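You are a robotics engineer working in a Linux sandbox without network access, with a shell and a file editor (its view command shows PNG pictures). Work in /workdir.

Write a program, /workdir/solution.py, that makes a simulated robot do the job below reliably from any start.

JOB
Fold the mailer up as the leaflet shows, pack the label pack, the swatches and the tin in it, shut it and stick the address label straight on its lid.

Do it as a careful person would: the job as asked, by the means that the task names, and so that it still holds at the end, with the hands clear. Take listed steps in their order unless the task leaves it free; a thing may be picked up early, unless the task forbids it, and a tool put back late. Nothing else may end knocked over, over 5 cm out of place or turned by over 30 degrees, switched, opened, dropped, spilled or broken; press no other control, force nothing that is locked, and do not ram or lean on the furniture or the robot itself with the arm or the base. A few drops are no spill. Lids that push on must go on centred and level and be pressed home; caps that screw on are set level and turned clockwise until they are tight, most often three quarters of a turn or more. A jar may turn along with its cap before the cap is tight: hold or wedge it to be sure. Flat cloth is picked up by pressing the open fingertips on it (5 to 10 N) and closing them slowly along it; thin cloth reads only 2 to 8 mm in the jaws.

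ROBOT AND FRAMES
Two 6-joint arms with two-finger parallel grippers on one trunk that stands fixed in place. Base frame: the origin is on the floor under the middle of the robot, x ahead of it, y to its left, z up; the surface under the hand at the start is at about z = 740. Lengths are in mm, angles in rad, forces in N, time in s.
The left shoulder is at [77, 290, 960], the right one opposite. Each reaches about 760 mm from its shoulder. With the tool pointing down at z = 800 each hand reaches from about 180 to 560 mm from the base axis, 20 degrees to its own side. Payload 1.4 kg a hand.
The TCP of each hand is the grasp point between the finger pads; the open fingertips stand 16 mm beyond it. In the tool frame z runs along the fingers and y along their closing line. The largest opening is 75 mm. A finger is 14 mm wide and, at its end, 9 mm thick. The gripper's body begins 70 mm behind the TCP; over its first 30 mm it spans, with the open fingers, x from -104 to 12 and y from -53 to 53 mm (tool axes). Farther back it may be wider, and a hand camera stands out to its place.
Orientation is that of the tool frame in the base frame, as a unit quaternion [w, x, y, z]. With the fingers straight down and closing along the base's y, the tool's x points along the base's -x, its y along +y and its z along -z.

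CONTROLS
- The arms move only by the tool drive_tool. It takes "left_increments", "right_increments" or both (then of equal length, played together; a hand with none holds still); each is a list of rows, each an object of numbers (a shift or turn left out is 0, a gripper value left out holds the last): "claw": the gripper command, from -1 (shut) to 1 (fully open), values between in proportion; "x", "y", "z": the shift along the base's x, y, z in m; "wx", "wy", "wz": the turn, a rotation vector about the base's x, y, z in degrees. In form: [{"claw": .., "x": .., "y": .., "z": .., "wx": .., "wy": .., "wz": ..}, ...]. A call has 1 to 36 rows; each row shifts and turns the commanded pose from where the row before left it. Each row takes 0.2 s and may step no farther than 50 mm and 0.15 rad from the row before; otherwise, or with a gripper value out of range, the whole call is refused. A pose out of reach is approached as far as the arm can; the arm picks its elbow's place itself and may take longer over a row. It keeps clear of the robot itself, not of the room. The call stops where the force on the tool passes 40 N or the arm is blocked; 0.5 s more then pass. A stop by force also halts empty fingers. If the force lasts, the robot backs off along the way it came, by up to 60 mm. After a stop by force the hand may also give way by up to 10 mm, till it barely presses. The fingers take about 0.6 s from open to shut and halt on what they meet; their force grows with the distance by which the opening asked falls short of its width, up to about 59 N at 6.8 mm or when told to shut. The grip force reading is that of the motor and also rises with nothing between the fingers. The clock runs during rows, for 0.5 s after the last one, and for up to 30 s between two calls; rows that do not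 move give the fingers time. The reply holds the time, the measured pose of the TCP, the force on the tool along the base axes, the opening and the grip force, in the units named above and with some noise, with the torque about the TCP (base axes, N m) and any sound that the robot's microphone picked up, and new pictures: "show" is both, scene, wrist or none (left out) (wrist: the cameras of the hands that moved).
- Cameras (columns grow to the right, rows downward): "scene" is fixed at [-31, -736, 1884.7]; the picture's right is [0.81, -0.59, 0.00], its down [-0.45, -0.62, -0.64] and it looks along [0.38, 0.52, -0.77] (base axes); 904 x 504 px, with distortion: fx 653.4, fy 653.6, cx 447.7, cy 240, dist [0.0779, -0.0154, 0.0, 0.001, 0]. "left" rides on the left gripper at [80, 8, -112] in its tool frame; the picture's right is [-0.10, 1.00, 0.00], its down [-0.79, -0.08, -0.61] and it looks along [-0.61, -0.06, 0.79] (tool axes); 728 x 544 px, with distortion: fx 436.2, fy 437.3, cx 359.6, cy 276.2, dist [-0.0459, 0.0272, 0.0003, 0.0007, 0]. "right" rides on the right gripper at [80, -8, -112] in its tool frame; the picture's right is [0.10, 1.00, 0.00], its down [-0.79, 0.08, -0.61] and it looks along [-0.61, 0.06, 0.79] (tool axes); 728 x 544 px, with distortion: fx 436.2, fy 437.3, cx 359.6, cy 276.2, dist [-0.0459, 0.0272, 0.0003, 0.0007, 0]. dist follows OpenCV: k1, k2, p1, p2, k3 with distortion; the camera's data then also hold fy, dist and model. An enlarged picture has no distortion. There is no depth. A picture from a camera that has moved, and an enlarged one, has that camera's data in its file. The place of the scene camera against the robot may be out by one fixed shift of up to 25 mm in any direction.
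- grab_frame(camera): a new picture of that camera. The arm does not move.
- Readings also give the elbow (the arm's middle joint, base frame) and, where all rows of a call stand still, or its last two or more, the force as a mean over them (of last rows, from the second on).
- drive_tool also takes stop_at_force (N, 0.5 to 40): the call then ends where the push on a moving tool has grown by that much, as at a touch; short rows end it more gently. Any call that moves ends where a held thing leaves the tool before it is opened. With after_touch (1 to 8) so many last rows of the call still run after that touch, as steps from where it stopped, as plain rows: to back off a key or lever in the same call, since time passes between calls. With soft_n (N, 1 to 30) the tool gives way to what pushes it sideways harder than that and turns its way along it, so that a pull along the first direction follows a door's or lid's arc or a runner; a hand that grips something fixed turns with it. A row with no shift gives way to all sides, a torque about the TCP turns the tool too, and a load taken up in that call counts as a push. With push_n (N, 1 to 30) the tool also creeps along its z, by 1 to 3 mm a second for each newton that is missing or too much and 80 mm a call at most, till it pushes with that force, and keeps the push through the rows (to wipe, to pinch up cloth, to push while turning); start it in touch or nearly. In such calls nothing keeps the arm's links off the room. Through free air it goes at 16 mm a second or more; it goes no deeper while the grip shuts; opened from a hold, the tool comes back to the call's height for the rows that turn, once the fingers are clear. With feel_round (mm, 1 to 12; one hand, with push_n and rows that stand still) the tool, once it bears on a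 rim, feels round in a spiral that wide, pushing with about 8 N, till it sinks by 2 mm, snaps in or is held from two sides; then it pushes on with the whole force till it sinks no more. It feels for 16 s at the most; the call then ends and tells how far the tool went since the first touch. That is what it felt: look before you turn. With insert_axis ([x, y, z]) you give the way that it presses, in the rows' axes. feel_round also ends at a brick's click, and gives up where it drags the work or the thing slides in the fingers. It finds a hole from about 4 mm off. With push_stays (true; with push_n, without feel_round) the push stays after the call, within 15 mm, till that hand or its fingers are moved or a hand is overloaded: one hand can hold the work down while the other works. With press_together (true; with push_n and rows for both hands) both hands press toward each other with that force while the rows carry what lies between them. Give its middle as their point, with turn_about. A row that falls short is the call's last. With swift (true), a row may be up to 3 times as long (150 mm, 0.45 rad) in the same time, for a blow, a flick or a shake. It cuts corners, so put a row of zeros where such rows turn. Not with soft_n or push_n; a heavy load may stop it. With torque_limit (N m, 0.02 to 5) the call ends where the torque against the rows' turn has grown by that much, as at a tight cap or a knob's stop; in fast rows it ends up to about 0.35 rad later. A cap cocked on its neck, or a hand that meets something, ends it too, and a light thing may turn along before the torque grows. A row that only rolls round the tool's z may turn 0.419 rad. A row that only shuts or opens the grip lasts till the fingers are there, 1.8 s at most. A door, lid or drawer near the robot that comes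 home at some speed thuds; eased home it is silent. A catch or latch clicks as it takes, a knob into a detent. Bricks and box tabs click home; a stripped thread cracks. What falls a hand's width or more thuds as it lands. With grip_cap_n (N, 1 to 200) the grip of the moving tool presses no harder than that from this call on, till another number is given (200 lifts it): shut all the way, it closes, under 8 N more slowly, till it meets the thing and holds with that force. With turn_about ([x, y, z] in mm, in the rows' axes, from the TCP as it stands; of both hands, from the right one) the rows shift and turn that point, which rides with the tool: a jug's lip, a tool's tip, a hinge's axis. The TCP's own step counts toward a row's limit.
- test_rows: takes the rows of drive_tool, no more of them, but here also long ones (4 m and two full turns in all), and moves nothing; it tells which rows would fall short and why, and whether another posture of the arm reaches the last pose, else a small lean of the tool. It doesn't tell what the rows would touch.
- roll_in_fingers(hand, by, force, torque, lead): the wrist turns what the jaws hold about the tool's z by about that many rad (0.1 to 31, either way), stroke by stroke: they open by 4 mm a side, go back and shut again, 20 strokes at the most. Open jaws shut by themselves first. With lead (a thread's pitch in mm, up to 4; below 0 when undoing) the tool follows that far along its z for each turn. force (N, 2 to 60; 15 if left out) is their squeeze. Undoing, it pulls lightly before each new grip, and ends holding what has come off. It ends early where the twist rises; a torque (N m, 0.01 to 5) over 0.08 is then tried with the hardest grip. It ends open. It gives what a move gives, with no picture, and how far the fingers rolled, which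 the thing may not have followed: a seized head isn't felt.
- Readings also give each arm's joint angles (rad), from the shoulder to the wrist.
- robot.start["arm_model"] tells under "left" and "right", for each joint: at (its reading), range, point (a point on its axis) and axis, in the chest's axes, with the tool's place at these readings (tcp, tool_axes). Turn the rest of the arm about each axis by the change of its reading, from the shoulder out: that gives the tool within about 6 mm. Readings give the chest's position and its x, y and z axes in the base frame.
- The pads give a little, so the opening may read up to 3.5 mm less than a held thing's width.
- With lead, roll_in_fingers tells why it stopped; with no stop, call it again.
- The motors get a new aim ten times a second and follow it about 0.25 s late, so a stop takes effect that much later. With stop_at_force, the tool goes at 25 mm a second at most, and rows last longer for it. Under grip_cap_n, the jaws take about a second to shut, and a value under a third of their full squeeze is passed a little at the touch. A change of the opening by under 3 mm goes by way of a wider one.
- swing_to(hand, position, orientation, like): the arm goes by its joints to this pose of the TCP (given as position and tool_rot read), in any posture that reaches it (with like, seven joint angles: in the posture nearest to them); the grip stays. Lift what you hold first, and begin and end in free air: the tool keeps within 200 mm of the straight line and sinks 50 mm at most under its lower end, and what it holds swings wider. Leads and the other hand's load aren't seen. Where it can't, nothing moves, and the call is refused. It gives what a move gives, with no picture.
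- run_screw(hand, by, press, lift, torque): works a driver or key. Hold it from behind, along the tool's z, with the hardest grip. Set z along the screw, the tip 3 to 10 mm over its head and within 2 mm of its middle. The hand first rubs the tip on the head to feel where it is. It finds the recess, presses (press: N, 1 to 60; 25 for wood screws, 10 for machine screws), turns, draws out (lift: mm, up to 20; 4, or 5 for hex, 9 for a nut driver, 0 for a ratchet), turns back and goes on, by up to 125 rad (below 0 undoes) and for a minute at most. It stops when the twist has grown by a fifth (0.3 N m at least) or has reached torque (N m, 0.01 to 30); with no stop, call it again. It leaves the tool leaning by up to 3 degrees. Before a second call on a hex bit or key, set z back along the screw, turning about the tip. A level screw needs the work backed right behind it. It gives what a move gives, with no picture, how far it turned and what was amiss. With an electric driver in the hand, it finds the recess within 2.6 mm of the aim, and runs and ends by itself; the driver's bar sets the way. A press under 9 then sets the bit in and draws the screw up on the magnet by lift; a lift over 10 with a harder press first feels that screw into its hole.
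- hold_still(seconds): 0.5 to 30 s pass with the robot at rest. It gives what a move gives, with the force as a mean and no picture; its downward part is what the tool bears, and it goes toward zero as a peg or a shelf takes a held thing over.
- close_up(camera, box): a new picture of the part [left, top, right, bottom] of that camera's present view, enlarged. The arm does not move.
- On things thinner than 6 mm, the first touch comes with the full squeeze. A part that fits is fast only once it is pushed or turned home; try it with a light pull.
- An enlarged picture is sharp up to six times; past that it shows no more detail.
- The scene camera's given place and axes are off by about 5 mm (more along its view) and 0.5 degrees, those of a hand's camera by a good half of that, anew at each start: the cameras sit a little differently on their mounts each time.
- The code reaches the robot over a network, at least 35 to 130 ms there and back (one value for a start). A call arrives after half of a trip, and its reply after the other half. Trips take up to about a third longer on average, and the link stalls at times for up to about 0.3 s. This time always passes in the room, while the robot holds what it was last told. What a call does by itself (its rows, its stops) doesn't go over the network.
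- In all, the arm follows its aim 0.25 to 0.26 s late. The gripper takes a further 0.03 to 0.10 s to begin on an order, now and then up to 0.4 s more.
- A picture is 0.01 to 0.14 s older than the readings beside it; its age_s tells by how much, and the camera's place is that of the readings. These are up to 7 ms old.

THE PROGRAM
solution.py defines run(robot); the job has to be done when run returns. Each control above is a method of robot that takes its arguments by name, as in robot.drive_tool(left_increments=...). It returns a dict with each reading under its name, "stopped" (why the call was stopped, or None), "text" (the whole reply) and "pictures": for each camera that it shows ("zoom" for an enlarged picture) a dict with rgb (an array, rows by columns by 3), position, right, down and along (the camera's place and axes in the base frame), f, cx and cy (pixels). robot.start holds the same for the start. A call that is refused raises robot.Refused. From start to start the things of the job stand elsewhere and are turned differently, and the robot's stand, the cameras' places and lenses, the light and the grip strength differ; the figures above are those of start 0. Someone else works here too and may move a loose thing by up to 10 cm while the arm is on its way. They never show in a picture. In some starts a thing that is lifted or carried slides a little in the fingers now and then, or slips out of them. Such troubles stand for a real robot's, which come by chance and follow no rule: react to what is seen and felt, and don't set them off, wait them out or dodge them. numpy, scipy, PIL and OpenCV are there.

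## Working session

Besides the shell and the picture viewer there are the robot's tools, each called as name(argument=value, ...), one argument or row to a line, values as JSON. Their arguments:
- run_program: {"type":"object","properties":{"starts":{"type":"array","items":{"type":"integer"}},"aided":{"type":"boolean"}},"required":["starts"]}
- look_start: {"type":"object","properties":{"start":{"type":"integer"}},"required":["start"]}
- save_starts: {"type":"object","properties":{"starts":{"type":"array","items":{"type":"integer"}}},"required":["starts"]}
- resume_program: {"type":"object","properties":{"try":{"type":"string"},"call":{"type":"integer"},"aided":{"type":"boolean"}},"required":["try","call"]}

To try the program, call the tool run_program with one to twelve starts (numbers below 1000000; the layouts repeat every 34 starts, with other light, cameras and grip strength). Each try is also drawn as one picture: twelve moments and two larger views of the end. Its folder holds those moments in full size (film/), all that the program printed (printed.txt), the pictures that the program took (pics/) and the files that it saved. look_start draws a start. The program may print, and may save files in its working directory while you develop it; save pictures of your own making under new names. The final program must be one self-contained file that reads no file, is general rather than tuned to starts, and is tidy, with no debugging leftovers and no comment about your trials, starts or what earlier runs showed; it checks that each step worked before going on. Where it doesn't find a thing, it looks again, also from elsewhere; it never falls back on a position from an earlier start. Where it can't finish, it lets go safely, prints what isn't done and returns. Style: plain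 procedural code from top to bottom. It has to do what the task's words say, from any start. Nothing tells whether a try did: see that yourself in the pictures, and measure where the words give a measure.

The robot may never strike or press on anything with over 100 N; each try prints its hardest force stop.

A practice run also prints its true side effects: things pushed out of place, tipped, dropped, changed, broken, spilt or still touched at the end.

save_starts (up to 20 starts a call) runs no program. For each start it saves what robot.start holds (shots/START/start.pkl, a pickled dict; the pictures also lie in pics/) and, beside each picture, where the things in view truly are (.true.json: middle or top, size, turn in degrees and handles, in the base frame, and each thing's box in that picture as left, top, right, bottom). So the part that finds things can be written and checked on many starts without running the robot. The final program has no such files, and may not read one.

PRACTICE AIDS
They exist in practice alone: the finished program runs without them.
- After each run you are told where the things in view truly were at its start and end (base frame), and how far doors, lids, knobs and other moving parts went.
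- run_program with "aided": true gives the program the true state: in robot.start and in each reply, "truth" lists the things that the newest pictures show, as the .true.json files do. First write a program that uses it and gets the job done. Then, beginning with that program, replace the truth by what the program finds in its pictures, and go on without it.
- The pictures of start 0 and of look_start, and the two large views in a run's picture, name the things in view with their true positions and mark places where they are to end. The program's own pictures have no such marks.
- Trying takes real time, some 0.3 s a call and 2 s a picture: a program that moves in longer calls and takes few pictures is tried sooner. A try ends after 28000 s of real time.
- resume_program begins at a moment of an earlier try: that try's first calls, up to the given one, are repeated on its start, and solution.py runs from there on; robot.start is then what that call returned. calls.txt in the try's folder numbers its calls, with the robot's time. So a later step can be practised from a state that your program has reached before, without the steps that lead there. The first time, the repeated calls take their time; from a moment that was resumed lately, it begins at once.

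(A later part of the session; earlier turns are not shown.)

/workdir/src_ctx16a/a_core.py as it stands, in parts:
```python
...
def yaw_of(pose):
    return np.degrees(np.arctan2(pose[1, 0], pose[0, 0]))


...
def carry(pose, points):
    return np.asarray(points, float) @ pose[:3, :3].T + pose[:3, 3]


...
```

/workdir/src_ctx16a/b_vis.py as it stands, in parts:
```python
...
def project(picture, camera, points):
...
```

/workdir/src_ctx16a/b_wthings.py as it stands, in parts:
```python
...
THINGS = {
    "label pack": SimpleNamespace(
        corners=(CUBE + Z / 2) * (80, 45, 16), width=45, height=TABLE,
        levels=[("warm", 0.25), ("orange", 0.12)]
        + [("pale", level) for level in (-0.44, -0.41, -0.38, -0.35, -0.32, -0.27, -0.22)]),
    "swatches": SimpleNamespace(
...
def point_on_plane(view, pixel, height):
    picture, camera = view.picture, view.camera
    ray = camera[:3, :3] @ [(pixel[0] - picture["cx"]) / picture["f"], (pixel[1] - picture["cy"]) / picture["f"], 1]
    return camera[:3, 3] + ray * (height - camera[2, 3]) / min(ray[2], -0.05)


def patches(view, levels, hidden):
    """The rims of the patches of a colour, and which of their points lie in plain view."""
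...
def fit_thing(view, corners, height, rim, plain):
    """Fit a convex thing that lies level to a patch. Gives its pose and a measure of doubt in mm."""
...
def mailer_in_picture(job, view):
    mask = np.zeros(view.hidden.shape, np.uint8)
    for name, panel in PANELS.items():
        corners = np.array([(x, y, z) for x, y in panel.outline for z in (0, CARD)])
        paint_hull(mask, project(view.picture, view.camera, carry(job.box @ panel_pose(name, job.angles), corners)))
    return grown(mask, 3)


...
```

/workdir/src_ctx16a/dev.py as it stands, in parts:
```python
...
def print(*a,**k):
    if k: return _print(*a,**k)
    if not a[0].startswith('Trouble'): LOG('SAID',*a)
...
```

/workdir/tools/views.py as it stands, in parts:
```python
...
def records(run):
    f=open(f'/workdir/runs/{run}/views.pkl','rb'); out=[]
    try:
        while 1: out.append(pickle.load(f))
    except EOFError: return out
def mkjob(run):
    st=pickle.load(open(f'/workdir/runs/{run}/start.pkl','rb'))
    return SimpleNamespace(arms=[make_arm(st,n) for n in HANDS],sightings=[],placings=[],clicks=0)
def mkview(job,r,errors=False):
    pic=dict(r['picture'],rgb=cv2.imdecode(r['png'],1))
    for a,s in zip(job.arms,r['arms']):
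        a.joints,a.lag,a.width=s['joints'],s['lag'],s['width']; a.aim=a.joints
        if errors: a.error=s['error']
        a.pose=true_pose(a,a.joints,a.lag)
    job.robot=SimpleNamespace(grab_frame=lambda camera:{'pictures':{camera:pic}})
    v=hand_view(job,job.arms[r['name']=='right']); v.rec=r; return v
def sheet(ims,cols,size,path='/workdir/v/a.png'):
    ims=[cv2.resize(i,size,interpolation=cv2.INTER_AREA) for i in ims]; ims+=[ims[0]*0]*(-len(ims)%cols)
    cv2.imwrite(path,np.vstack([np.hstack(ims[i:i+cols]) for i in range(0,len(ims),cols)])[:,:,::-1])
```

```bash
cd /workdir && cat src/c_act.py src/c_things.py
```

```text
# ---------------------------------------------------------------- holding and folding

SURVEY = [(310, 440, 950, -50, -5, 0), (310, 260, 950, 50, 5, 0), (440, 290, 1040, 10, 25, 0),
          (330, 190, 1000, -40, 15, 0)]
CLOSE = [(330, 105, 860, 60, -15, 40), (370, 100, 880, 40, -30, 10), (380, 185, 860, -10, 30, -30),
         (360, 200, 880, -60, 40, 35), (410, 160, 850, -70, 45, -35), (290, 170, 890, -140, -10, 0)]
BULK = [(85, 0, -120), (-44, 0, -167)] + [(x, y, -75) for x in (-104, 10) for y in (-53, 53)]
TRUNK = [(170, 485, 850)] + [(170, 485, 1100)] * 5
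REST = (340, 280, 950, -62, 30, 0)
ELSEWHERE = [(0, 0, 0, 0, 0, 0), (35, 15, 20, 15, 0, 0), (15, 50, 0, 12, 0, 0)]


def viewpoint(arm, x, y, z, heading, back, aside):
    """A pose to look from, given for the left hand and mirrored for the right one."""
    heading *= arm.side
    return hand((x, y * arm.side, z), heading, carry(turn(Z, heading), (-back, aside * arm.side, 0)))


def look_from(job, place, *arms):
    swing(job, *(item for arm in arms for item in (arm, viewpoint(arm, *place))))
    return look(job, *arms)


def rest_pose(arm):
    return viewpoint(arm, *REST)


def loose_creases(job):
    """The angles of the creases that can still move: a locked side wall holds its ears, the front and the back."""
    def is_loose(name):
        if name in ("front", "back"):
            return not job.locked
        return name in ("lid", "tuck") or name[0] == "wing" or name[1] not in job.locked

    return {name: job.angles[name] for name in FOLDS if is_loose(name)}


def observe(job, expected=None):
    """Look at the mailer with the free hands. The creases for which an angle is expected have just been worked."""
    free = [arm for arm in job.arms if not arm.push.any()]
    for arm in free:
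        arm.opening = 75
    views = look_from(job, REST, *free)
    fits = [fit_mailer(views, job.box, job.angles, expected or {})]
    if fits[0][2] < 0.6:
        views += look_from(job, SURVEY[3], *free)
        look_from(job, REST, *free)
        fits += [fit_mailer(views, box, job.angles, {**loose_creases(job), **(expected or {})})
                 for box in (job.box, fits[0][0])]
    box, angles, share = max(fits, key=lambda fit: fit[2])
    CHECK(job,box,angles,share,expected)
    if share < 0.35:
        raise Trouble("the mailer could not be made out")
    job.box, job.angles = box, angles


def set_down(job, arm, goal):
    move(job, arm, [shift(z=15) @ goal, point(shift(z=1) @ goal, speed=35), point(shift(z=1) @ goal, 75),
                    point(shift(z=2) @ goal), shift(z=25) @ goal, goal @ shift(z=-75)])
    arm.taken_from = None


def put_back(job, arm):
    """Bring a carried thing back to where it lay."""
    move(job, arm, shift(z=max(0, TABLE + 125 - arm.goal[2, 3])) @ arm.goal)
    swing(job, arm, shift(z=105) @ arm.taken_from)
    set_down(job, arm, arm.taken_from)


def withdraw(job):
    """Set down or let go of whatever the hands hold, and lift them clear."""
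    for arm in job.arms:
        take_over(job, arm)
    for arm in job.arms:
        for back in (35, 0):
            try:
                if arm.taken_from is not None and arm.width > 30:
                    put_back(job, arm)
                elif arm.goal[2, 3] < TABLE + 190:
                    away = arm.goal @ shift(z=-back)
                    move(job, arm, [point(arm.goal, min(75, arm.width + 18)), point(arm.goal), shift(z=10) @ away,
                                    shift(z=80) @ away], grip_cap_n=200)
                break
            except (Trouble, job.robot.Refused):
                take_over(job, arm)
        arm.taken_from = None


def go_above(job, arm, pose, opening, height):
    """Bring a hand through free air to just over a pose. A hand that rests near there makes way."""
    other = job.arms[arm.side > 0]
    if np.allclose(other.goal, rest_pose(other)) and pose[1, 3] * other.side > 20:
        swing(job, other, viewpoint(other, *SURVEY[0]))
    arm.opening = opening
    swing(job, arm, shift(z=height) @ pose)


def press_down(job, force, *pairs, within=None):
    """Set fingertips gently on the card or the table and keep pressing: press_down(job, force, arm, pose, ...)."""
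    pairs = list(zip(pairs[0::2], pairs[1::2]))
    move(job, *(item for arm, pose in pairs for item in (
        arm, [shift(z=22) @ pose, point(shift(z=8) @ pose, speed=40)])), within=within)
    move(job, *(item for arm, pose in pairs for item in (
        arm, [point(pose, speed=20), point(pose, push=-min(3, force / 2) * Z), point(pose, push=-force * Z)])))


def let_up(job, arm, height=70):
    move(job, arm, [point(arm.goal, push=arm.push / 3), point(arm.goal), shift(z=height) @ arm.goal])


def room_of(arm, path):
    """How far the joints stay from their limits, the elbow from straight and the hand from the trunk."""
    ways = [as_point(way) for way in path]
    joints, room = posture(arm, ways[0].pose), np.inf
    for way in ways:
        joints, short = solve(arm, way.pose, joints)
        spare = np.minimum(joints - arm.limits[:, 0] - [0, 0, 0.6, 0, 0, 0], arm.limits[:, 1] - joints)
        commanded = chain(arm, joints + strain(arm, joints, way.push))[0]
        trunk = (np.abs(carry(commanded, BULK)) - TRUNK).max(1).min()
        room = min(room, trunk / 150, spare.min() if short < 1 else -0.7 - short / 100)
    return room


def within_reach(arm, make_path, leans=(0, 10, 20, 28, 36)):
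    """The path for the least of these leans that leaves the joints enough room."""
    paths = [make_path(lean) for lean in leans]
    return paths[int(np.argmax([min(room_of(arm, path), 0.2) for path in paths]))]


def wrist_heading(arm, place):
    """The heading of the hand at a place when its wrist is not rolled."""
    away = np.asarray(place)[:2] - arm.points[0][:2]
    return np.degrees(np.arctan2(away[1], away[0]))


def reaching(arm, place, going=np.zeros(3)):
    """A hand that points down at a place, leaning toward its shoulder as far as its reach asks.
    If it is to slide that way, it also leans so that the fingertips trail the wrist."""
    away = np.r_[np.asarray(place)[:2] - arm.points[0][:2], 0]
    inward, sideways = -unit(away), np.cross(Z, unit(away))
    lean = max(np.interp(np.linalg.norm(away), [440, 520, 590, 660], [0.01, 15, 30, 44]), 18 * going @ inward)
    return hand(place, wrist_heading(arm, place), inward * lean + sideways * 8 * (going @ sideways))


def on_table(pose, opening=0.0, height=0.0):
    """The pose raised or lowered till the lowest corner of the fingertips is at this height."""
    corners = carry(pose, [(x, y * (opening / 2 + 6.5), TIP) for x in (-7, 7) for y in (-1, 1)])
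    return shift(z=TABLE + height - corners[:, 2].min()) @ pose


def slide_blank(job, move_by, turn_by, force=10, speed=75, radius=118):
    """One stroke of two fingertips that press on the flat blank. The card follows only in part."""
    middle = carry(job.box, MIDDLE)
    count = int(max(abs(turn_by) / 12, np.linalg.norm(move_by) / 40)) + 1
    starts, paths = [], []
    for arm in job.arms:
        places = np.array([middle + np.r_[move_by, 0] * part
                           + carry(turn(Z, turn_by * (part - 0.5)), arm.side * radius * Y)
                           for part in np.arange(count + 1) / count])
        ways = [unit(step) for step in np.gradient(places, axis=0)]
        poses = [on_table(reaching(arm, place, way), 0, CARD + 1) for place, way in zip(places, ways)]
        starts += [arm, poses[0]]
        pushes = [force * (0.5 * way - Z) for way in ways]
        paths += [arm, [point(poses[0], push=(pushes[0] - force * Z) / 2), point(poses[0], push=pushes[0])]
                  + [point(pose, push=push) for pose, push in zip(poses[1:], pushes[1:])]
                  + [point(poses[-1], push=-force * Z), point(poses[-1], push=-force / 3 * Z), point(poses[-1]),
                     shift(z=50) @ poses[-1]]]
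        arm.opening = 0
    swing(job, *(shift(z=50) @ item if k % 2 else item for k, item in enumerate(starts)))
    try:
        press_down(job, force, *starts)
        move(job, *paths, speed=speed)
    except Stopped:
        LOG('slide stopped')
        move(job, *(item for arm in job.arms for item in (arm, shift(z=50) @ arm.goal)))


def bring_blank(job, goal):
    for _ in range(10):
        turn_by = wrap(yaw_of(goal) - yaw_of(job.box))
        move_by = (carry(goal, MIDDLE) - carry(job.box, MIDDLE))[:2]
        if abs(turn_by) < 4 and np.linalg.norm(move_by) < 12:
            return
        stroke = np.clip(turn_by / 0.68, -72, 72)
        slide_blank(job, move_by * 1.1, stroke)
        job.box = shift(*move_by) @ job.box @ turn(Z, 0.66 * stroke, MIDDLE)
        observe(job)
# ---------------------------------------------------------------- the things to pack

TURNS = np.array([0, 12, -12, 24, -24, 36, -36, 52, -52, 70, -70])


def note_thing(job, name, pose):
    """Keep a thing's new pose, turned no farther from the last one than its shape asks."""
    before = yaw_of(job.things[name])
    turned = 0 if name == "tin" else (yaw_of(pose) - before + 90) % 180 - 90
    job.things[name] = flat(*pose[:2, 3], before + turned, pose[2, 3])


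def seek(job, arm, name):
    """Look for a loose thing from where the hand is, else from elsewhere. Tells if it was found."""
    near = job.things[name][:3, 3]
    for place in [None, REST] + SURVEY:
        views = look_from(job, place, arm) if place else look(job, arm)
        for on_mailer in [False] if job.locked else [False, True]:
            pose = find_thing(job, views, name, near, 450 if place else 130, on_mailer)
            if pose is not None:
                note_thing(job, name, pose)
                return True
    return False


def gripping(place, heading, lean):
    """The hand round a thing on the table, leaning back along it."""
    return on_table(hand(place, heading, carry(turn(Z, heading), -lean * X)), 0, 3.5)


def worth_of(job, arm, pose, least=0.04):
    """How freely the arm reaches a grip on the table, and how clear of the fixed things it stays."""
    bulk = carry(pose, BULK + [(x, 0, -120) for x in (65, 105)])
    clearance = value_at(job.clearance, bulk[bulk[:, 2] < TABLE + 105]).min()
    room = min(room_of(arm, [pose @ shift(z=-75), pose]), 0.3) - least
    return room * np.interp(clearance, [-15, 10, 35], [0.01, 0.1, 1]) if room > 0 else room


def grasp_for(job, arm, name, leans, least=0.04):
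    """The best of the grips across a thing's short side, and its lean; None where none is in reach."""
    place = job.things[name][:3, 3]
    place = place + X * np.interp(place[0], [240, 265], [10, 0])
    headings = wrist_heading(arm, place) + TURNS if name == "tin" else yaw_of(job.things[name]) + np.array([0, 180])
    grips = [(gripping(place, heading, lean), lean) for heading in headings for lean in leans]
    pose, lean = max(grips, key=lambda grip: worth_of(job, arm, grip[0], least))
    return (pose, lean) if worth_of(job, arm, pose, least) > 0 else (None, None)


def draw_near(job, arm, name):
    """Rake a thing toward the shoulder with the open fingers. Too far off for that, it is dragged by its top."""
    place = job.things[name][:3, 3]
    heading, distance = wrist_heading(arm, place), np.linalg.norm((place - arm.points[0])[:2])
    outward = carry(turn(Z, heading), X)
    if distance < 615:
        poses = [on_table(reaching(arm, place + outward * length), 30, 5) for length in (48, 10, -30, -70)]
        go_above(job, arm, poses[0], 30, 50)
        move(job, arm, [shift(z=20) @ poses[0], point(poses[0], speed=30)], within=2.5)
        move(job, arm, poses[1:] + [shift(*outward * 10 + Z * 70) @ poses[-1]], speed=70)
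    else:
        poses = [on_table(hand(place + outward * length, heading - arm.side * 90, -60 * outward), 0, 17)
                 for length in np.linspace(min(0, 740 - distance), -100, 4)]
        go_above(job, arm, poses[0], 0, 50)
        press_down(job, 4, arm, poses[0], within=3)
        MARK(job,'on top',arm)
        move(job, arm, [point(pose, push=-4 * Z - 2 * outward) for pose in poses], speed=60)
        MARK(job,'dragged',arm)
        let_up(job, arm)


def holds(arm, name):
    return abs(arm.width - THINGS[name].width + 1) < 6


def pick(job, arm, name, leans):
    """Take a thing from the table. Gives the hand's lean, or None if the thing is out of reach."""
    for _ in range(4):
        before = job.things[name]
        pose, lean = grasp_for(job, arm, name, leans)
        if pose is None:
            return None
        go_above(job, arm, pose @ shift(z=-75), 75, 0)
        if not seek(job, arm, name):
            raise Trouble(f"the {name} is nowhere to be seen")
        if (not np.allclose(arm.goal, pose @ shift(z=-75))
                or np.abs(difference(job.things[name], before) * [1, 1, 1, 0, 0, 120]).max() > 20):
            continue
        pose = shift(z=before[2, 3] - job.things[name][2, 3]) @ job.things[name] @ inverse(before) @ pose
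        move(job, arm, shift(z=26) @ pose, within=2, grip_cap_n=30)
        move(job, arm, [point(pose, speed=40), point(pose, 0), point(pose)])
        move(job, arm, shift(z=25) @ pose)
        if holds(arm, name):
            arm.taken_from = pose
            return lean
        move(job, arm, [point(pose, speed=60), point(pose, 75), point(pose), shift(z=40) @ pose])
    raise Trouble(f"the {name} could not be gripped")


def is_parked(job, name):
    """Whether a thing lies out of the mailer's way, where the hand can take it for packing."""
    arm = job.arms[PACKED[name].hand]
    here, best = (value_at(job.swept, place) for place in (job.things[name][:3, 3], parking_spot(job, arm, name)))
    return here > min(62, best - 12) and grasp_for(job, arm, name, [PACKED[name].lean], 0.14)[0] is not None


def park(job, name):
    arm = job.arms[PACKED[name].hand]
    lean = pick(job, arm, name, (0, 15, 28, 38, 45))
    spot = parking_spot(job, arm, name)
    LOG('park',name,job.things[name][:2,3],spot[:2],lean)
    if lean is None:
        draw_near(job, arm, name)
    else:
        low = lean < 20 and value_at(job.clearance, np.linspace(job.things[name][:3, 3], spot, 12)).min() > 70
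        heading = max(wrist_heading(arm, spot) + TURNS, key=lambda way: worth_of(job, arm, gripping(spot, way, lean)))
        goal, lift = gripping(spot, heading, lean), shift(z=40 if low else 100)
        move(job, arm, [lift @ arm.taken_from, lift @ goal], speed=160)
        set_down(job, arm, goal)
        job.things[name] = flat(*spot[:2], heading)
    seek(job, arm, name)


def lay_in(job, arm, name):
    """Lower what the hand holds into the mailer, let it settle flat, grip it anew and move it to its
    place, clear of the tuck flap's way. Tells if it was still in the hand there."""
    way = PACKED[name]

    def pose(across, back, height):
        return on_table(job.box @ hand((across, back, 0), way.heading, -way.lean * Y), 0, CARD + height)

    across = carry(inverse(job.box), arm.goal[:3, 3])[0]
    ahead = shift(*job.box[:3, 1] * -45)
    swing(job, arm, shift(z=75) @ arm.goal)
    swing(job, arm, shift(*job.box[:3, 0] * (np.sign(across) * max(280, abs(across)) - across)) @ arm.goal)
    swing(job, arm, ahead @ pose(-arm.side * 280, -3, 105))
    move(job, arm, [point(ahead @ pose(way.down - arm.side * 90, -3, 100), speed=170), pose(way.down, -3, 90),
                    pose(way.down, -3, 72)], within=2.5)
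    floor, final, loose = pose(way.down, -1, 3.5), pose(*way.final, 3.5), arm.width + 8
    if holds(arm, name):
        move(job, arm, [pose(way.down, -3, 25), point(floor, speed=50)])
        MARK(job,'floor',arm)
    if holds(arm, name):
        move(job, arm, [point(floor, loose), point(floor), point(floor)])
        move(job, arm, [point(floor, 0), point(floor)])
        move(job, arm, [pose(way.down, 0, 7), pose(way.down, way.final[1], 7), pose(*way.final, 6.5)], speed=40)
        MARK(job,'in',arm)
    laid = holds(arm, name)
    if laid:
        move(job, arm, [final, point(final, loose), final, point(pose(*way.final, 30), speed=60)])
    arm.taken_from = None
    move(job, arm, pose(way.final[0], -3, 110))
    return laid


def is_inside(job, arm, name):
    """Look for a thing in the open mailer."""
    arm.opening, views = 0, []
    for across in (46, -14):
        swing(job, arm, job.box @ hand((-arm.side * across, -14, 135), 90 - arm.side * 90, -10 * Y))
        views += look(job, arm)
    pose = find_thing(job, views, name, job.box[:3, 3], 100, True, 7)
    LOG('inside',name,None if pose is None else (carry(inverse(job.box),pose[:3,3])[:2],round(yaw_of(inverse(job.box)@pose))))
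    swing(job, arm, rest_pose(arm))
    return pose is not None and np.all(np.abs(carry(inverse(job.box), pose[:3, 3])[:2]) < (88, 50))


def pack(job, name):
    """Lay a thing in the mailer. If it slips from the hand, see where it has landed."""
    arm = job.arms[PACKED[name].hand]
    if not is_parked(job, name) or pick(job, arm, name, [PACKED[name].lean]) is None:
        park(job, name)
    elif lay_in(job, arm, name) or is_inside(job, arm, name):
        job.packed.append(name)
    else:
        seek(job, arm, name)
```

```bash
cd /workdir && cat src/dev.py | head -120; python3 - <<'E'
import pickle,numpy as np,glob,json
np.set_printoptions(precision=1,suppress=True)
for s in range(34):
  for f in glob.glob(f'shots/{s}/pics/*scene*.true.json'):
    t=json.load(open(f))
    items=t if isinstance(t,list) else t.get('things',t)
    for i in items:
        if i['name']=='address label': print(s,i['centre'],i['yaw'],end=' | ')
print()
E
```

```text
import pickle, time, glob, os
np.set_printoptions(suppress=True, linewidth=220, precision=1)
KNOWN=set()
class Spy:
    def __init__(s, robot, n=0):
        s.r=robot; s.n=n; s.start=robot.start; s.Refused=robot.Refused; s.truth={}; s.last=None; s.t=0; s.pic=0; s.seen=[]; s.fresh=False; s.recent=[]
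    def known(s,l):
        k=re.sub(r'[-\d.]+','',l)[:25]; r=k in KNOWN; KNOWN.add(k); return r
    def __getattr__(s, k):
        f=getattr(s.r,k)
        def g(**kw):
            s.n+=1; r=f(**kw); s.last=r; s.t=r.get('time',s.t); s.pic+=bool(r.get('pictures'))
            if r.get('truth') and r.get('pictures'): s.truth={**s.truth,**{t['name'].replace('mailer ',''):t for t in r['truth']}}; s.seen=[t['name'].replace('mailer ','') for t in r['truth']]; s.fresh=True; s.recent=(s.recent if k=='grab_frame' and kw['camera']!='scene' else [])+s.seen
            if k=='drive_tool': s.recent=[]
            for l in r['text'].split('\n'):
                if l.strip() and not l.startswith(('truth','time','left_','right_','chest','picture','pics')) and (k=='drive_tool' and any(w in l for w in('thud','crack','short','stopped')) and not('held thing' in l and 'z' in l[:0]) or not s.known(l) and s.n>60): LOG('   ~',l[:200])
            return r
        return g
SPY=None; DRY=False
def LOG(*a):
    with open('log.txt','a') as f: print(f'[{SPY.n} {SPY.t:.0f}s]',*a,file=f)
SHORT={'front wall':'F','back wall':'B','lid':'L','tuck flap':'T'}
for s_,c_ in(('left','l'),('right','r')):
    for n_,k_ in(('front ear','fe'),('back ear','be'),('outer wall','O'),('wall top','P'),('inner wall','I'),('lid wing','W')): SHORT[s_+' '+n_]=c_+k_
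def ANG(job=None):
    t=SPY.truth; o=' '.join(f"{k}{'=' if n in SPY.seen else '~'}{t[n]['now']:.0f}" for n,k in SHORT.items() if n in t and abs(t[n]['now'])>0.6)
    if 'mailer' in t: o+=f" box={[int(x) for x in t['mailer']['centre']]},{t['mailer']['yaw']:.0f},t{t['mailer']['tilt']}"
    return o
def ST(job,tag,*arms):
    o=''
    for a in arms:
        I=inverse(job.box); p=carry(I@a.pose,TIP*Z); o+=f' {a.name[0]}:tip{p} err{p-carry(I@a.goal,TIP*Z)} F{I[:3,:3]@a.force} w{a.width:.0f}'
    LOG(tag,o,ANG() if getattr(SPY,'fresh',0) is True else ''); SPY.fresh=False
def SNAP(job,tag,cams=('scene',),at=(0,40,30),size=260):
    for c in cams:
        if c=='scene':
            p=job.scene; C=camera_pose(p); P=carry(job.box,at); uv=project(p,C,P); w=size*p['f']/np.linalg.norm(P-C[:3,3])
            b=[max(0,int(uv[0]-w)),max(0,int(uv[1]-w*.56)),min(903,int(uv[0]+w)),min(503,int(uv[1]+w*.56))]
            im=SPY.close_up(camera='scene',box=b)['pictures']['zoom']['rgb']
        else: im=SPY.grab_frame(camera=c)['pictures'][c]['rgb']
        im=im[:,:,::-1].copy(); cv2.putText(im,f'{SPY.n} {tag}',(5,28),0,1,(0,0,255),2); cv2.imwrite(f's{SPY.n:04d}_{tag}_{c}.jpg',im)
_tr=take_readings
def take_readings(job,reply):
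    _tr(job,reply)
    with open('rec.pkl','ab') as f:
        for a in job.arms:
            if hasattr(a,'aim') and a.name+'_moment' in reply: pickle.dump((SPY.n,a.name,a.width,a.aim.copy(),a.joints.copy(),a.lag.copy(),a.push.copy(),a.force.copy(),np.array(reply[a.name+'_moment']),a.pose.copy()),f)
def TPOSE(job,name,z=TABLE):
    m=SPY.truth[name]; return job.D@flat(*m['centre'][:2],m['yaw'],z)
TN={'front':'front wall','back':'back wall','lid':'lid','tuck':'tuck flap'}
for s_,w_ in((-1,'left'),(1,'right')):
    for k_,n_ in(('front ear','front ear'),('back ear','back ear'),('outer','outer wall'),('top','wall top'),('inner','inner wall'),('wing','lid wing')): TN[k_,s_]=w_+' '+n_
MARKS=True; PICS=()
def MARK(job,tag,*arms):
    if not MARKS: return
    if PICS: SNAP(job,str(tag).replace(' ',''),[a.name if c=='hand' else c for c in PICS for a in arms[:1]])
    else: SPY.grab_frame(camera='scene')
    ST(job,tag,*arms)
def short(k): return k if isinstance(k,str) else ''.join(w[0] for w in k[0].split())+'-+'[k[1]>0]
def CHECK(job,box,angles,share,expected):
    SPY.fresh=False; T=SPY.truth; seen=set(SPY.recent); SPY.recent=[]
    with open('states.pkl','ab') as f: pickle.dump((SPY.n,dict(T),job.D,box,angles,seen),f)
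    o=f'==> ({box[0,3]:.0f},{box[1,3]:.0f},{yaw_of(box):.0f}) sh{share:.2f}'
    if 'mailer' in seen:
        d=inverse(TPOSE(job,'mailer'))@box
        if np.abs(d[:2,3]).max()>2.5 or abs(yaw_of(d))>1.4: o+=f' OFF{d[:2,3]} {yaw_of(d):.1f} t{T["mailer"]["tilt"]}'
    for k in FOLDS:
        t=T[TN[k]]['now'] if TN[k] in seen else None; off=t is not None and abs(t-angles[k])>4
        if off or k in(expected or {}) and (len(expected)<9 or abs(angles[k]-job.angles[k])>4): o+=f' {short(k)}:{angles[k]:.0f}'+(f'!{t:.0f}' if off else '')
    LOG(o)
_ob=observe
def observe(job,expected=None):
    global TAG
    TAG=('observe',expected or {},dict(job.angles),job.box.copy())
    if not DRY: _ob(job,expected); TAG=''; return
    free=[a for a in job.arms if not a.push.any()]
    for a in free: a.opening=75
    look_from(job,REST,*free); job.angles.update(expected or {})
    if job.angles['front']==0 and getattr(job,'dry',0): job.box=job.first
_sb=slide_blank
def slide_blank(job,*a,**k): job.dry=1; _sb(job,*a,**k)
_sl=see_label
def see_label(job):
    global TAG,fit_label
    if DRY: fit_label=lambda v,p,hanging=0:(p,1)
    TAG='label'; p=_sl(job); TAG=''
    if 'address label' in SPY.truth and not DRY: d=inverse(TPOSE(job,'address label',815))@p; LOG('label vs truth',d[:3,3],round((yaw_of(d)+90)%180-90,1))
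    return p
def ZOOM(job,tag,arm,at,size):
    p=SPY.grab_frame(camera=arm.name)['pictures'][arm.name]; C=arm.pose@lens_of(arm); P=carry(job.box,at); uv=project(p,C,P); w=size*p['f']/np.linalg.norm(P-C[:3,3])
    if DRY: return
    b=[max(0,int(uv[0]-w)),max(0,int(uv[1]-w*.75)),min(727,int(uv[0]+w)),min(543,int(uv[1]+w*.75))]
    im=SPY.close_up(camera=arm.name,box=b)['pictures']['zoom']['rgb'][:,:,::-1].copy(); cv2.putText(im,f'{SPY.n} {tag}',(5,28),0,1,(0,0,255),2); cv2.imwrite(f's{SPY.n:04d}_{tag}.jpg',im)
def LAB(job):
    T=SPY.truth; t=T.get('address label')
    if t and not DRY and 'lid' in T: m=T['mailer']; LOG('   label-goal',carry(inverse(flat(*T['lid']['centre'][:2],m['yaw'])),np.array(t['centre']))-(20,0,0),round((t['yaw']-m['yaw']+90)%180-90,1),np.array(t['foot_top_z'])-740)
_las=look_at_spot
def look_at_spot(job):
    global TAG
    TAG='hang' if job.arms[1].opening<1 else 'end'; v=_las(job); TAG=''
    if not DRY: ZOOM(job,'spot',job.arms[0],(20,10,70),85)
    return v
_hv=hand_view
TAG=''
def hand_view(job,arm):
    v=_hv(job,arm)
    if not DRY:
        p={k:x for k,x in v.picture.items() if k!='rgb'}
        with open('views.pkl','ab') as f:
            pickle.dump(dict(n=SPY.n,tag=TAG,name=arm.name,png=cv2.imencode('.png',v.picture['rgb'])[1],picture=p,truth=dict(SPY.truth),seen=list(SPY.seen),
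                arms=[dict(joints=a.joints.copy(),lag=a.lag.copy(),width=a.width,error=a.error.copy()) for a in job.arms],box=getattr(job,'box',None),angles=dict(getattr(job,'angles',{}))),f)
    return v

def DUMP(job,tag):
    pickle.dump({k:v for k,v in job.__dict__.items() if k not in('robot','reply','sightings')},open(tag+'.pkl','wb'))
_survey=survey
def survey(job):
    job.scene=job.robot.start['pictures']['scene']
    if DRY:
        for a in job.arms: take_over(job,a)
0 [615.0, -348.0, 815.0] -60.0 | 1 [593.0, -404.0, 815.0] -112.0 | 2 [499.0, -375.0, 815.0] -55.0 | 3 [486.0, -433.0, 815.0] -78.0 | 4 [476.0, -306.0, 815.0] -66.0 | 6 [563.0, -402.0, 815.0] -103.0 | 7 [540.0, -438.0, 815.0] -63.0 | 8 [575.0, -426.0, 815.0] -95.0 | 9 [394.0, -382.0, 815.0] -94.0 | 10 [506.0, -445.0, 815.0] -80.0 | 11 [692.0, -259.0, 815.0] -72.0 | 12 [640.0, -390.0, 815.0] -70.0 | 13 [497.0, -323.0, 815.0] -114.0 | 14 [536.0, -476.0, 815.0] -71.0 | 15 [644.0, -356.0, 815.0] -96.0 | 16 [446.0, -418.0, 815.0] -73.0 | 17 [642.0, -398.0, 815.0] -62.0 | 18 [478.0, -396.0, 815.0] -112.0 | 19 [403.0, -494.0, 815.0] -119.0 | 20 [494.0, -282.0, 815.0] -104.0 | 21 [616.0, -412.0, 815.0] -58.0 | 22 [551.0, -434.0, 815.0] -93.0 | 23 [596.0, -376.0, 815.0] -54.0 | 24 [619.0, -315.0, 815.0] -96.0 | 25 [708.0, -465.0, 815.0] -65.0 | 26 [545.0, -348.0, 815.0] -58.0 | 27 [564.0, -365.0, 815.0] -116.0 | 28 [605.0, -352.0, 815.0] -97.0 | 29 [494.0, -331.0, 815.0] -83.0 | 30 [476.0, -290.0, 815.0] -90.0 | 31 [679.0, -287.0, 815.0] -74.0 | 32 [604.0, -420.0, 815.0] -79.0 | 33 [552.0, -441.0, 815.0] -97.0 | 
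```

View /workdir/runs/100_start50/film.png

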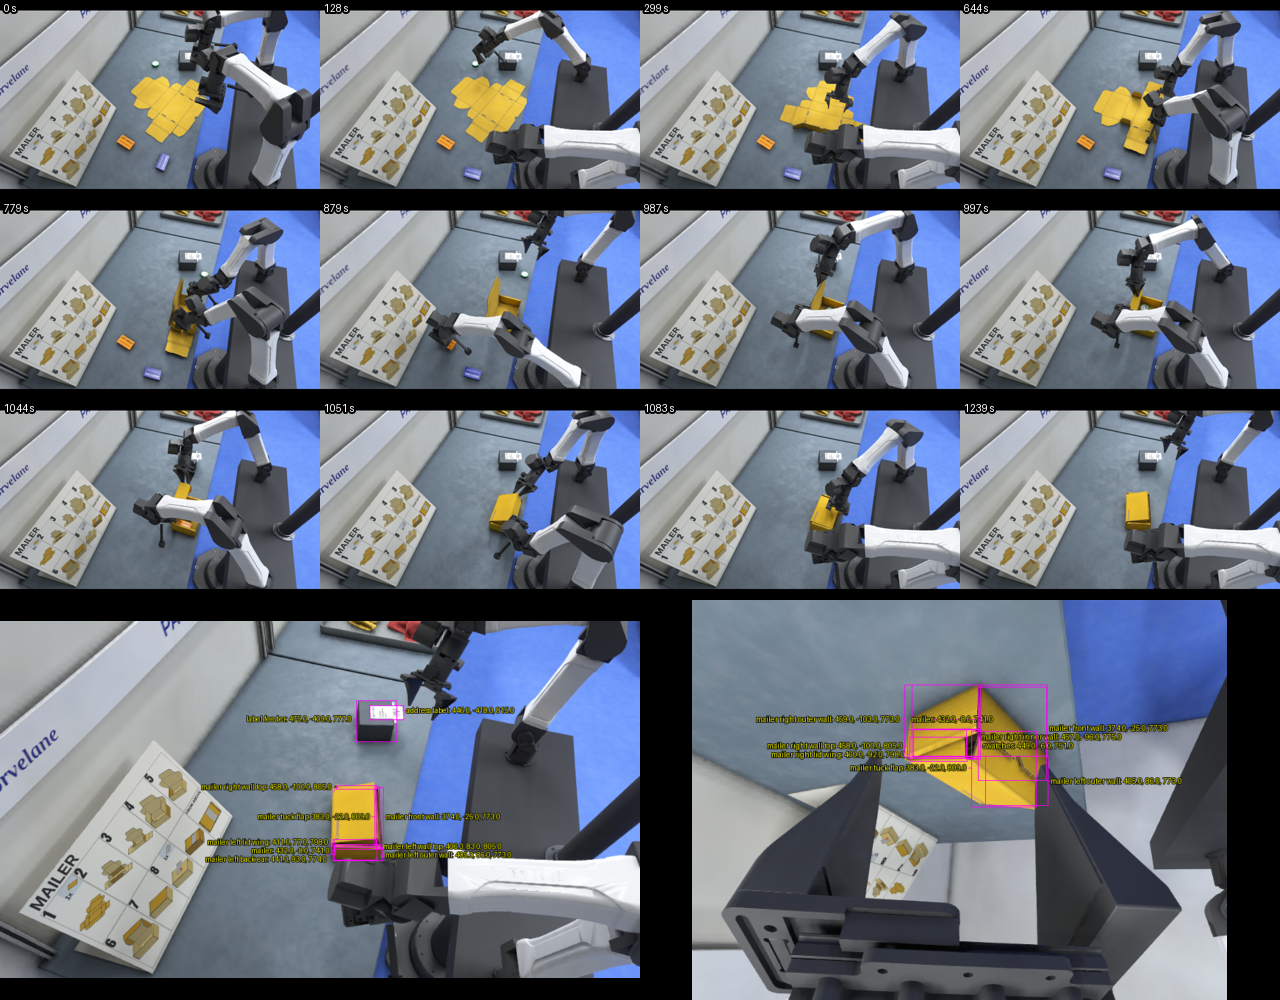

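```bash
cd /workdir && cat src/b_wthings.py; python3 - <<'E'
exec(open('/workdir/tools/views.py').read())
j=pickle.load(open('runs/100_start50/job.pkl','rb'))
for k,p in j['things'].items(): print(k,p[:3,3],yaw_of(p))
E
sed -n 120,184p src/dev.py; head -5 runs/100_start50/log.txt | cut -c1-300
```

```text
# ---------------------------------------------------------------- the loose things

LABEL_SIZE = (60.0, 105.0, 0.0)
LABEL_HEIGHT = 815.0
RING = np.array([(np.cos(angle), np.sin(angle)) for angle in np.radians(np.arange(0, 360, 10))])
THINGS = {
    "label pack": SimpleNamespace(
        corners=(CUBE + Z / 2) * (80, 45, 16), width=45, height=TABLE,
        levels=[("warm", 0.25), ("orange", 0.12)]
        + [("pale", level) for level in (-0.44, -0.41, -0.38, -0.35, -0.32, -0.27, -0.22)]),
    "swatches": SimpleNamespace(
        corners=(CUBE + Z / 2) * (75, 42, 17), width=42, height=TABLE,
        levels=[("blue", level) for level in (-0.1, 0.08, 0.2, 0.32)]),
    "tin": SimpleNamespace(
        corners=np.array([(*spoke * 24.5, z) for spoke in RING for z in (0, 17)]), width=49, height=TABLE,
        levels=[("green", 0.05), ("green", 0.12)]),
    "address label": SimpleNamespace(
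        corners=CUBE * LABEL_SIZE, width=0, height=LABEL_HEIGHT,
        levels=[("white", level) for level in (0.45, 0.55, 0.65, 0.75, 0.85, 0.93)])}


def point_on_plane(view, pixel, height):
    picture, camera = view.picture, view.camera
    ray = camera[:3, :3] @ [(pixel[0] - picture["cx"]) / picture["f"], (pixel[1] - picture["cy"]) / picture["f"], 1]
    return camera[:3, 3] + ray * (height - camera[2, 3]) / min(ray[2], -0.05)


def patches(view, levels, hidden):
    """The rims of the patches of a colour, and which of their points lie in plain view."""
    cut_off = grown(np.pad(hidden[1:-1, 1:-1], 1, constant_values=True), 3)
    for tint, level in levels:
        mask = ((view.tints[tint] > level) & ~hidden).astype(np.uint8)
        if tint == "white":
            mask = cv2.morphologyEx(mask, cv2.MORPH_CLOSE, np.ones((5, 5), np.uint8))
            mask = cv2.morphologyEx(mask, cv2.MORPH_OPEN, cv2.getStructuringElement(cv2.MORPH_ELLIPSE, (9, 9)))
        for rim in cv2.findContours(mask, cv2.RETR_LIST, cv2.CHAIN_APPROX_NONE)[0]:
            if len(rim) > 70 and cv2.contourArea(rim, oriented=True) < 0:
                yield rim[:, 0], ~cut_off[rim[:, 0, 1], rim[:, 0, 0]]


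def fit_thing(view, corners, height, rim, plain):
    """Fit a convex thing that lies level to a patch. Gives its pose and a measure of doubt in mm."""
    middle = point_on_plane(view, rim.mean(0), height + corners[:, 2].mean())
    scale = np.linalg.norm(middle - view.camera[:3, 3]) / view.picture["f"]
    usable = plain[np.argmax(rim @ RING.T, 0)]
    extents = (rim @ RING.T).max(0) + 0.5

    def outline(values):
        return project(view.picture, view.camera, carry(flat(*values, height), corners))

    def misses(values):
        return ((outline(values) @ RING.T).max(0) - extents)[usable] * scale

    areas = [cv2.contourArea(cv2.convexHull(points.astype(np.float32))) for points in (rim, outline([*middle[:2], 0]))]
    if usable.mean() < 0.6 or not 0.55 < areas[0] / areas[1] < 1.5:
        return None, np.inf
    guess = min(([*middle[:2], yaw] for yaw in range(0, 180, 15)), key=lambda values: np.abs(misses(values)).sum())
    fit = least_squares(misses, guess, loss="soft_l1", max_nfev=15)
    return flat(*fit.x, height), np.sqrt(np.mean(fit.fun ** 2)) + 4 * (1 - usable.mean()) + scale


def mailer_in_picture(job, view):
    mask = np.zeros(view.hidden.shape, np.uint8)
    for name, panel in PANELS.items():
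        corners = np.array([(x, y, z) for x, y in panel.outline for z in (0, CARD)])
        paint_hull(mask, project(view.picture, view.camera, carry(job.box @ panel_pose(name, job.angles), corners)))
    return grown(mask, 3)


def find_thing(job, views, name, near=(450, 0), within=650, on_mailer=False, doubt=4.5):
    """The pose of a loose thing beside the mailer or on it, or None."""
    thing, found = THINGS[name], [(doubt, None)]
    height = thing.height + CARD * on_mailer
    for view in views:
        hidden = view.hidden if on_mailer else view.hidden | mailer_in_picture(job, view)
        for rim, plain in patches(view, thing.levels, hidden):
            place = point_on_plane(view, rim.mean(0), height)
            possible = place[0] < 790 and (height > TABLE + CARD or value_at(job.clearance, place) > -15)
            if possible and np.linalg.norm(place[:2] - np.asarray(near)[:2]) < within:
                found.append(fit_thing(view, thing.corners, height, rim, plain)[::-1])
    return min(found, key=lambda fit: fit[0])[1]


# ---------------------------------------------------------------- the room on the table

STEP = 4


def map_table(job, views):
    """Which cells of the floor plan show the table's colour or the card, and where its front edge is."""
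    blank = np.zeros(floor_plan(STEP).shape[:2], np.uint8)
    cv2.fillPoly(blank, [plan_cell(carry(job.box, np.c_[OUTLINE, np.zeros(len(OUTLINE))]), STEP)], 1)
    around = grown(blank, 12) & ~grown(blank, 3)
    votes, floor = np.zeros((2, *blank.shape)), np.zeros((2, *blank.shape))
    for arm in job.arms:
        own = [view for view in views if view.arm is arm]
        colours = np.array([[from_above(view, view.tints[tint], STEP) for tint in ("orange", "blue")] for view in own])
        usual = np.nanmedian(colours[:, :, around], axis=(0, 2))
        change = colours - usual[:, None, None]
        votes += [(np.linalg.norm(change, axis=1) < 0.07).sum(0), np.isfinite(change[:, 0]).sum(0)]
        floor += [(change[:, 1] > 0.15).sum(0), np.isfinite(change[:, 0]).sum(0)]
    table = cv2.medianBlur(((votes[0] > 0.3 * votes[1]) | grown(blank, 2)).astype(np.uint8), 5)
    middle = slice(*plan_cell([(0, -300), (0, 300)], STEP)[:, 0])
    rows = floor[0, :, middle].sum(1) - votes[0, :, middle].sum(1)
    return table, max(150, STEP * int(np.argmax(np.cumsum(rows[:450 // STEP])) + 1))
label pack [633.3 235.4 740. ] 167.34750309601142
swatches [427.1 268.7 740. ] 84.54675508172124
tin [ 674.3 -337.6  740. ] 92.89743398244308
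address label [ 499.9 -419.5  815. ] -169.14808376714282
        for a in job.arms: take_over(job,a)
        j=pickle.load(open(os.environ['JOB'],'rb')); job.__dict__.update({k:v for k,v in j.items() if k not in('arms','angles','place')}); job.D=np.eye(4); job.third=flat(np.clip(job.edge+64,385,405),0,-90); job.swept=distances((job.swept<0)|covered([job.third],rectangle(195,-60,200))); return
    pickle.dump(dict(job.robot.start),open('start.pkl','wb'))
    _survey(job); m=SPY.truth.get('mailer'); job.D=job.box@inverse(flat(*m['centre'][:2],m['yaw'])) if m else np.eye(4)
    LOG('survey',len(job.sightings),'edge',job.edge,'first',job.first[:2,3],round(yaw_of(job.first)),job.bulge,'second',job.second[:2,3],round(yaw_of(job.second)),
        [round(float(np.linalg.norm((TPOSE(job,n)-job.things[n])[:2,3]))) for n in THINGS if n in SPY.truth])
    DUMP(job,'job')
_seek=seek
def seek(job,arm,name):
    global TAG
    TAG='seek '+name; r=True if DRY else _seek(job,arm,name); TAG=''
    if not r: LOG('SEEK FAILED',name)
    return r
_li=is_inside
def is_inside(job,arm,name):
    global TAG
    TAG='inside '+name; r=_li(job,arm,name); TAG=''
    return r
_lay=lay_in
def lay_in(job,arm,name):
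    r=_lay(job,arm,name)
    if DRY: is_inside(job,arm,name)
    elif MARKS:
        SPY.grab_frame(camera=arm.name)
        if name in SPY.seen: LOG('   truly',r,carry(inverse(TPOSE(job,'mailer')),TPOSE(job,name,SPY.truth[name]['centre'][2])[:3,3]))
    return r
_ho=holds
def holds(arm,name): return True if DRY else _ho(arm,name)
_ls=lock_side
def lock_side(job,side): return _ls(job,side) or DRY
SIDEVIEW=False; RESUME=None
def SIDE(job,tag):
    r=job.arms[1]; P=inverse(label_spot(job))@r.pose; f=sorted((carry(P,(0,k*r.width/2,TIP)) for k in (-1,1)),key=lambda p:p[1]+p[2])
    LOG(tag,'under',f[0],'upper',f[1],'F',job.box[:3,:3].T@r.force)
    if SIDEVIEW and not DRY:
        ZOOM(job,tag,r,(20,-25,72),48)
def resumed(robot):
    run,n=RESUME; job=SimpleNamespace(robot=robot,**pickle.load(open(f'/workdir/runs/{run}/job.pkl','rb'))); job.roll=None
    f=open(f'/workdir/runs/{run}/states.pkl','rb')
    try:
        while 1:
            r=pickle.load(f)
            if r[0]<=n: job.box,job.angles=r[3],r[4]
    except EOFError: pass
    job.locked=[1,-1]; job.packed=list(PACKED); take_readings(job,robot.start)
    for a in job.arms: take_over(job,a)
    observe(job,{'lid':job.angles['lid']}); LOG(ANG()); label_lid(job)
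_run=run
def run(robot):
    import traceback
    global SPY,MARKS,print
    SPY=Spy(robot); MARKS=not DRY and 'truth' in robot.start
    try: (resumed if RESUME else _run)(SPY)
    except Exception as e:
        LOG('EXC',repr(e)[:200],[(f.name,f.line[:50]) for f in traceback.extract_tb(e.__traceback__)[-3:]])
        if DRY: raise
    if not DRY: SPY.grab_frame(camera='scene'); LOG('END',ANG())
_print=print
def print(*a,**k):
    if k: return _print(*a,**k)
    if not a[0].startswith('Trouble'): LOG('SAID',*a)
_rub=rub_label
def rub_label(job):
    if DRY: push_lid(job); observe(job)
    return _rub(job)
[46 63s] survey 21 edge 296 first [400.  25.] 180 0 second [385. -10.] -94 [3, 2, 2, 57]
[50 94s] ==> (440,-56,-108) sh0.97
[58 108s] park swatches [428.1 268.5] [460. 332.] 0
[66 120s] ==> (440,-55,-108) sh1.00
[88 155s] park tin [ 693.4 -342.8] [ 348. -344.] 45
```

```bash
cd /workdir && cat src/c_plan.py; python3 - <<'E'
exec(open('/workdir/tools/views.py').read())
run='100_start50'
R=[r for r in records(run) if r['n']<=46]
job=mkjob(run); j=pickle.load(open(f'runs/{run}/job.pkl','rb'))
job.box=j['box']; job.angles=j['angles']; job.clearance=np.zeros((1,1))
for a,b in zip(job.arms,j['arms']): a.error=b.error
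ims=[]
for r in R:
    if r['name']!='right': continue
    v=mkview(job,r)
    thing=THINGS['address label']; im=v.picture['rgb'].copy(); any_=0
    hidden=v.hidden|mailer_in_picture(job,v)
    for lv in thing.levels:
      for rim,plain in patches(v,[lv],hidden):
        place=point_on_plane(v,rim.mean(0),815)
        if place[0]<790 and np.linalg.norm(place[:2]-(450,0))<650:
            p,d=fit_thing(v,thing.corners,815,rim,plain)
            if d<6:
                print(r['n'],lv,p[:2,3],round(yaw_of(p)),round(d,2)); any_=1
                cv2.polylines(im,[cv2.convexHull(project(v.picture,v.camera,carry(p,thing.corners)).astype(np.int32))],True,(255,0,0),1)
    if any_: ims.append(im)
sheet(ims,2,(728,544))
E
```

```text
# ---------------------------------------------------------------- where to work

PACKED = {"label pack": SimpleNamespace(hand=0, down=-40, final=(-42, 14), heading=90, lean=27),
          "swatches": SimpleNamespace(hand=0, down=22, final=(1, 14), heading=90, lean=27),
          "tin": SimpleNamespace(hand=1, down=53, final=(53, 5), heading=180, lean=0)}
RIM = edge_points([OUTLINE], 0, 14)[0]
HANDS_AT_SIDES = edge_points([np.array(mirrored([(310, -100), (322, -10), (322, 111), (250, 118), (248, 194)]))],
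                             0, 14)[0]
HANDS_AT_EARS = np.array([(-125, -110, 0), (125, -110, 0)])
HAND_AT_FRONT = np.array([(x, -222, 0) for x in (50, 90, 130, 170)])


def distances(mask):
    """Each cell's distance from a mask, negative within it."""
    outside, inside = (cv2.distanceTransform(part.astype(np.uint8), cv2.DIST_L2, 5) for part in (~mask, mask))
    return (outside - inside) * STEP


def value_at(plan, points):
    cells = plan_cell(points, STEP)
    return plan[np.clip(cells[..., 1], 0, plan.shape[0] - 1), np.clip(cells[..., 0], 0, plan.shape[1] - 1)]


def covered(poses, outline):
    mask = np.zeros(floor_plan(STEP).shape[:2], np.uint8)
    for pose in poses:
        cv2.fillPoly(mask, [plan_cell(carry(pose, np.c_[outline, np.zeros(len(outline))]), STEP)], 1)
    return mask > 0


def rectangle(half_width, near, far):
    return np.array([(-half_width, near), (half_width, near), (half_width, far), (-half_width, far)])


def plan_places(job, views):
    """Choose three places clear of all that stands on the table: to fold the front wall, to fold the
    sides, and to pack and shut the mailer."""
    table, job.edge = map_table(job, views)
    plan = floor_plan(STEP)
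    loose = np.array([job.things[name][:3, 3] for name in PACKED])
    blocked = (table == 0) & (plan[..., 0] > job.edge + 40)
    blocked &= np.linalg.norm(plan[:, :, None] - loose, axis=-1).min(-1) > 68
    blocked = cv2.morphologyEx(blocked.astype(np.uint8), cv2.MORPH_OPEN, np.ones((5, 5), np.uint8)) > 0
    job.clearance = distances(blocked | covered([job.things["address label"]], rectangle(65, -30, 90)))

    def cost(poses, points, margin):
        points = np.vstack([carry(pose, points) for pose in poses])
        return np.max(np.maximum(margin - value_at(job.clearance, points), 0))

    def sweep(first):
        turned = flat(*carry(first, MIDDLE)[:2], yaw_of(job.box) + np.clip(
            wrap(yaw_of(first) - yaw_of(job.box)), -45, 45)) @ shift(*-MIDDLE)
        return course(job.box, turned)[1:] + course(turned, first, count=12)

    def cost_of_sides(place):
        x, y, yaw = place
        nearest = carry(flat(*place), HANDS_AT_EARS)[:, 0].min()
        return (1.5 * cost([flat(*place)], np.vstack([RIM, HANDS_AT_SIDES]), 20)
                + 2 * max(0, job.edge + 72 - x) + 1.5 * max(0, 248 - nearest)
                + abs(x - 390) / 10 + abs(y + 15) / 15 + abs(yaw + 94) / 2)

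    def cost_of_front(choice):
        first, bulge = choice
        knocks = (cost([first], np.vstack([RIM, HAND_AT_FRONT * (first[0, 0], 1, 0)]), 25)
                  + 0.5 * cost(sweep(first), RIM, 20) + cost(course(first, job.second, bulge, 13), RIM, 15))
        return (knocks + 2 * max(0, job.edge + 75 - first[0, 3]) + abs(wrap(yaw_of(first) - yaw_of(job.box))) / 7
                + bulge / 10 + np.linalg.norm(carry(first, MIDDLE)[:2] - (400, 0)) / 12)

    job.second = flat(*min(((x, y, yaw) for x in range(365, 416, 10) for y in range(-70, 91, 10)
                            for yaw in (-100, -94, -88, -82)), key=cost_of_sides))
    job.first, job.bulge = min(((flat(x, y, yaw) @ shift(*-MIDDLE), bulge) for x in range(370, 441, 15)
                                for y in range(-80, 81, 20) for yaw in (0, 180) for bulge in (0, 25, 50)),
                               key=cost_of_front)
    job.third = flat(np.clip(job.edge + 64, 385, 405), 0, -90)
    job.swept = distances(covered(sweep(job.first) + course(job.first, job.second, job.bulge, 13), OUTLINE)
                          | covered([job.second], rectangle(262, -20, 50))
                          | covered([job.third], rectangle(195, -60, 200)))
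    sideways = [pose[1, 3] for pose in job.things.values()]
    job.sides = min(-335, *sideways), max(335, *sideways)


def parking_spot(job, arm, name):
    """A place on the table within easy reach, away from the mailer's way and from the other things."""
    plan = floor_plan(STEP)
    reach = np.linalg.norm(plan[..., :2] - arm.points[0][:2], axis=-1)
    others = np.min([np.linalg.norm(plan - job.things[other][:3, 3], axis=-1) for other in PACKED if other != name], 0)
    room = np.minimum.reduce([job.swept - 45, job.clearance - 75, others - 85, np.full(reach.shape, 40)])
    allowed = ((abs(reach - 365) < 90) & (plan[..., 0] > max(330, job.edge + 50)) & (plan[..., 1] * arm.side > 0)
               & (plan[..., 1] > job.sides[0]) & (plan[..., 1] < job.sides[1]))
    worth = room - np.linalg.norm(plan - job.things[name][:3, 3], axis=-1) / 40
    return plan[allowed][np.argmax(worth[allowed])]


10 ('white', 0.65) [ 442.  -421.3] 104 5.65
10 ('white', 0.75) [ 442.3 -422.7] 105 3.38
10 ('white', 0.85) [ 442.4 -423.5] 105 3.31
```

```bash
cd /workdir && python3 - <<'E'
exec(open('/workdir/tools/views.py').read())
run='100_start50'
R=[r for r in records(run) if r['n']<=46]
job=mkjob(run); j=pickle.load(open(f'runs/{run}/job.pkl','rb'))
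job.box=j['box']; job.angles=j['angles']; job.clearance=np.zeros((1,1))
for a,b in zip(job.arms,j['arms']): a.error=b.error
ims=[]
for r in R:
    v=mkview(job,r)
    thing=THINGS['address label']; im=v.picture['rgb'].copy(); any_=0
    hidden=v.hidden|mailer_in_picture(job,v)
    for lv in thing.levels:
      for rim,plain in patches(v,[lv],hidden):
        place=point_on_plane(v,rim.mean(0),815)
        if place[0]<790 and np.linalg.norm(place[:2]-(450,0))<650:
            p,d=fit_thing(v,thing.corners,815,rim,plain)
            if d<9:
                print(r['n'],r['name'],lv,p[:2,3],round(yaw_of(p)),round(d,2)); any_=1
                cv2.polylines(im,[cv2.convexHull(project(v.picture,v.camera,carry(p,thing.corners)).astype(np.int32))],True,(255,0,0),1)
    if any_ or r['name']=='right' and r['n']<14: ims.append(im)
sheet(ims,2,(728,544))
E
```

```text
6 right ('white', 0.55) [ 442.9 -422.1] 108 8.9
6 right ('white', 0.65) [ 443.2 -420.1] 107 8.02
6 right ('white', 0.75) [ 443.6 -419.6] 107 8.13
6 right ('white', 0.85) [ 443.5 -419.3] 107 8.43
6 right ('white', 0.93) [ 443.8 -418.8] 107 8.7
10 right ('white', 0.65) [ 442.  -421.3] 104 5.65
10 right ('white', 0.75) [ 442.3 -422.7] 105 3.38
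10 right ('white', 0.85) [ 442.4 -423.5] 105 3.31
33 left ('white', 0.55) [ 499.9 -419.5] 11 3.2
33 left ('white', 0.75) [ 507.1 -176.1] 17 5.07
46 right ('white', 0.45) [733.3 -23.4] 108 6.1
46 right ('white', 0.75) [691.7 188.7] 160 7.78
```

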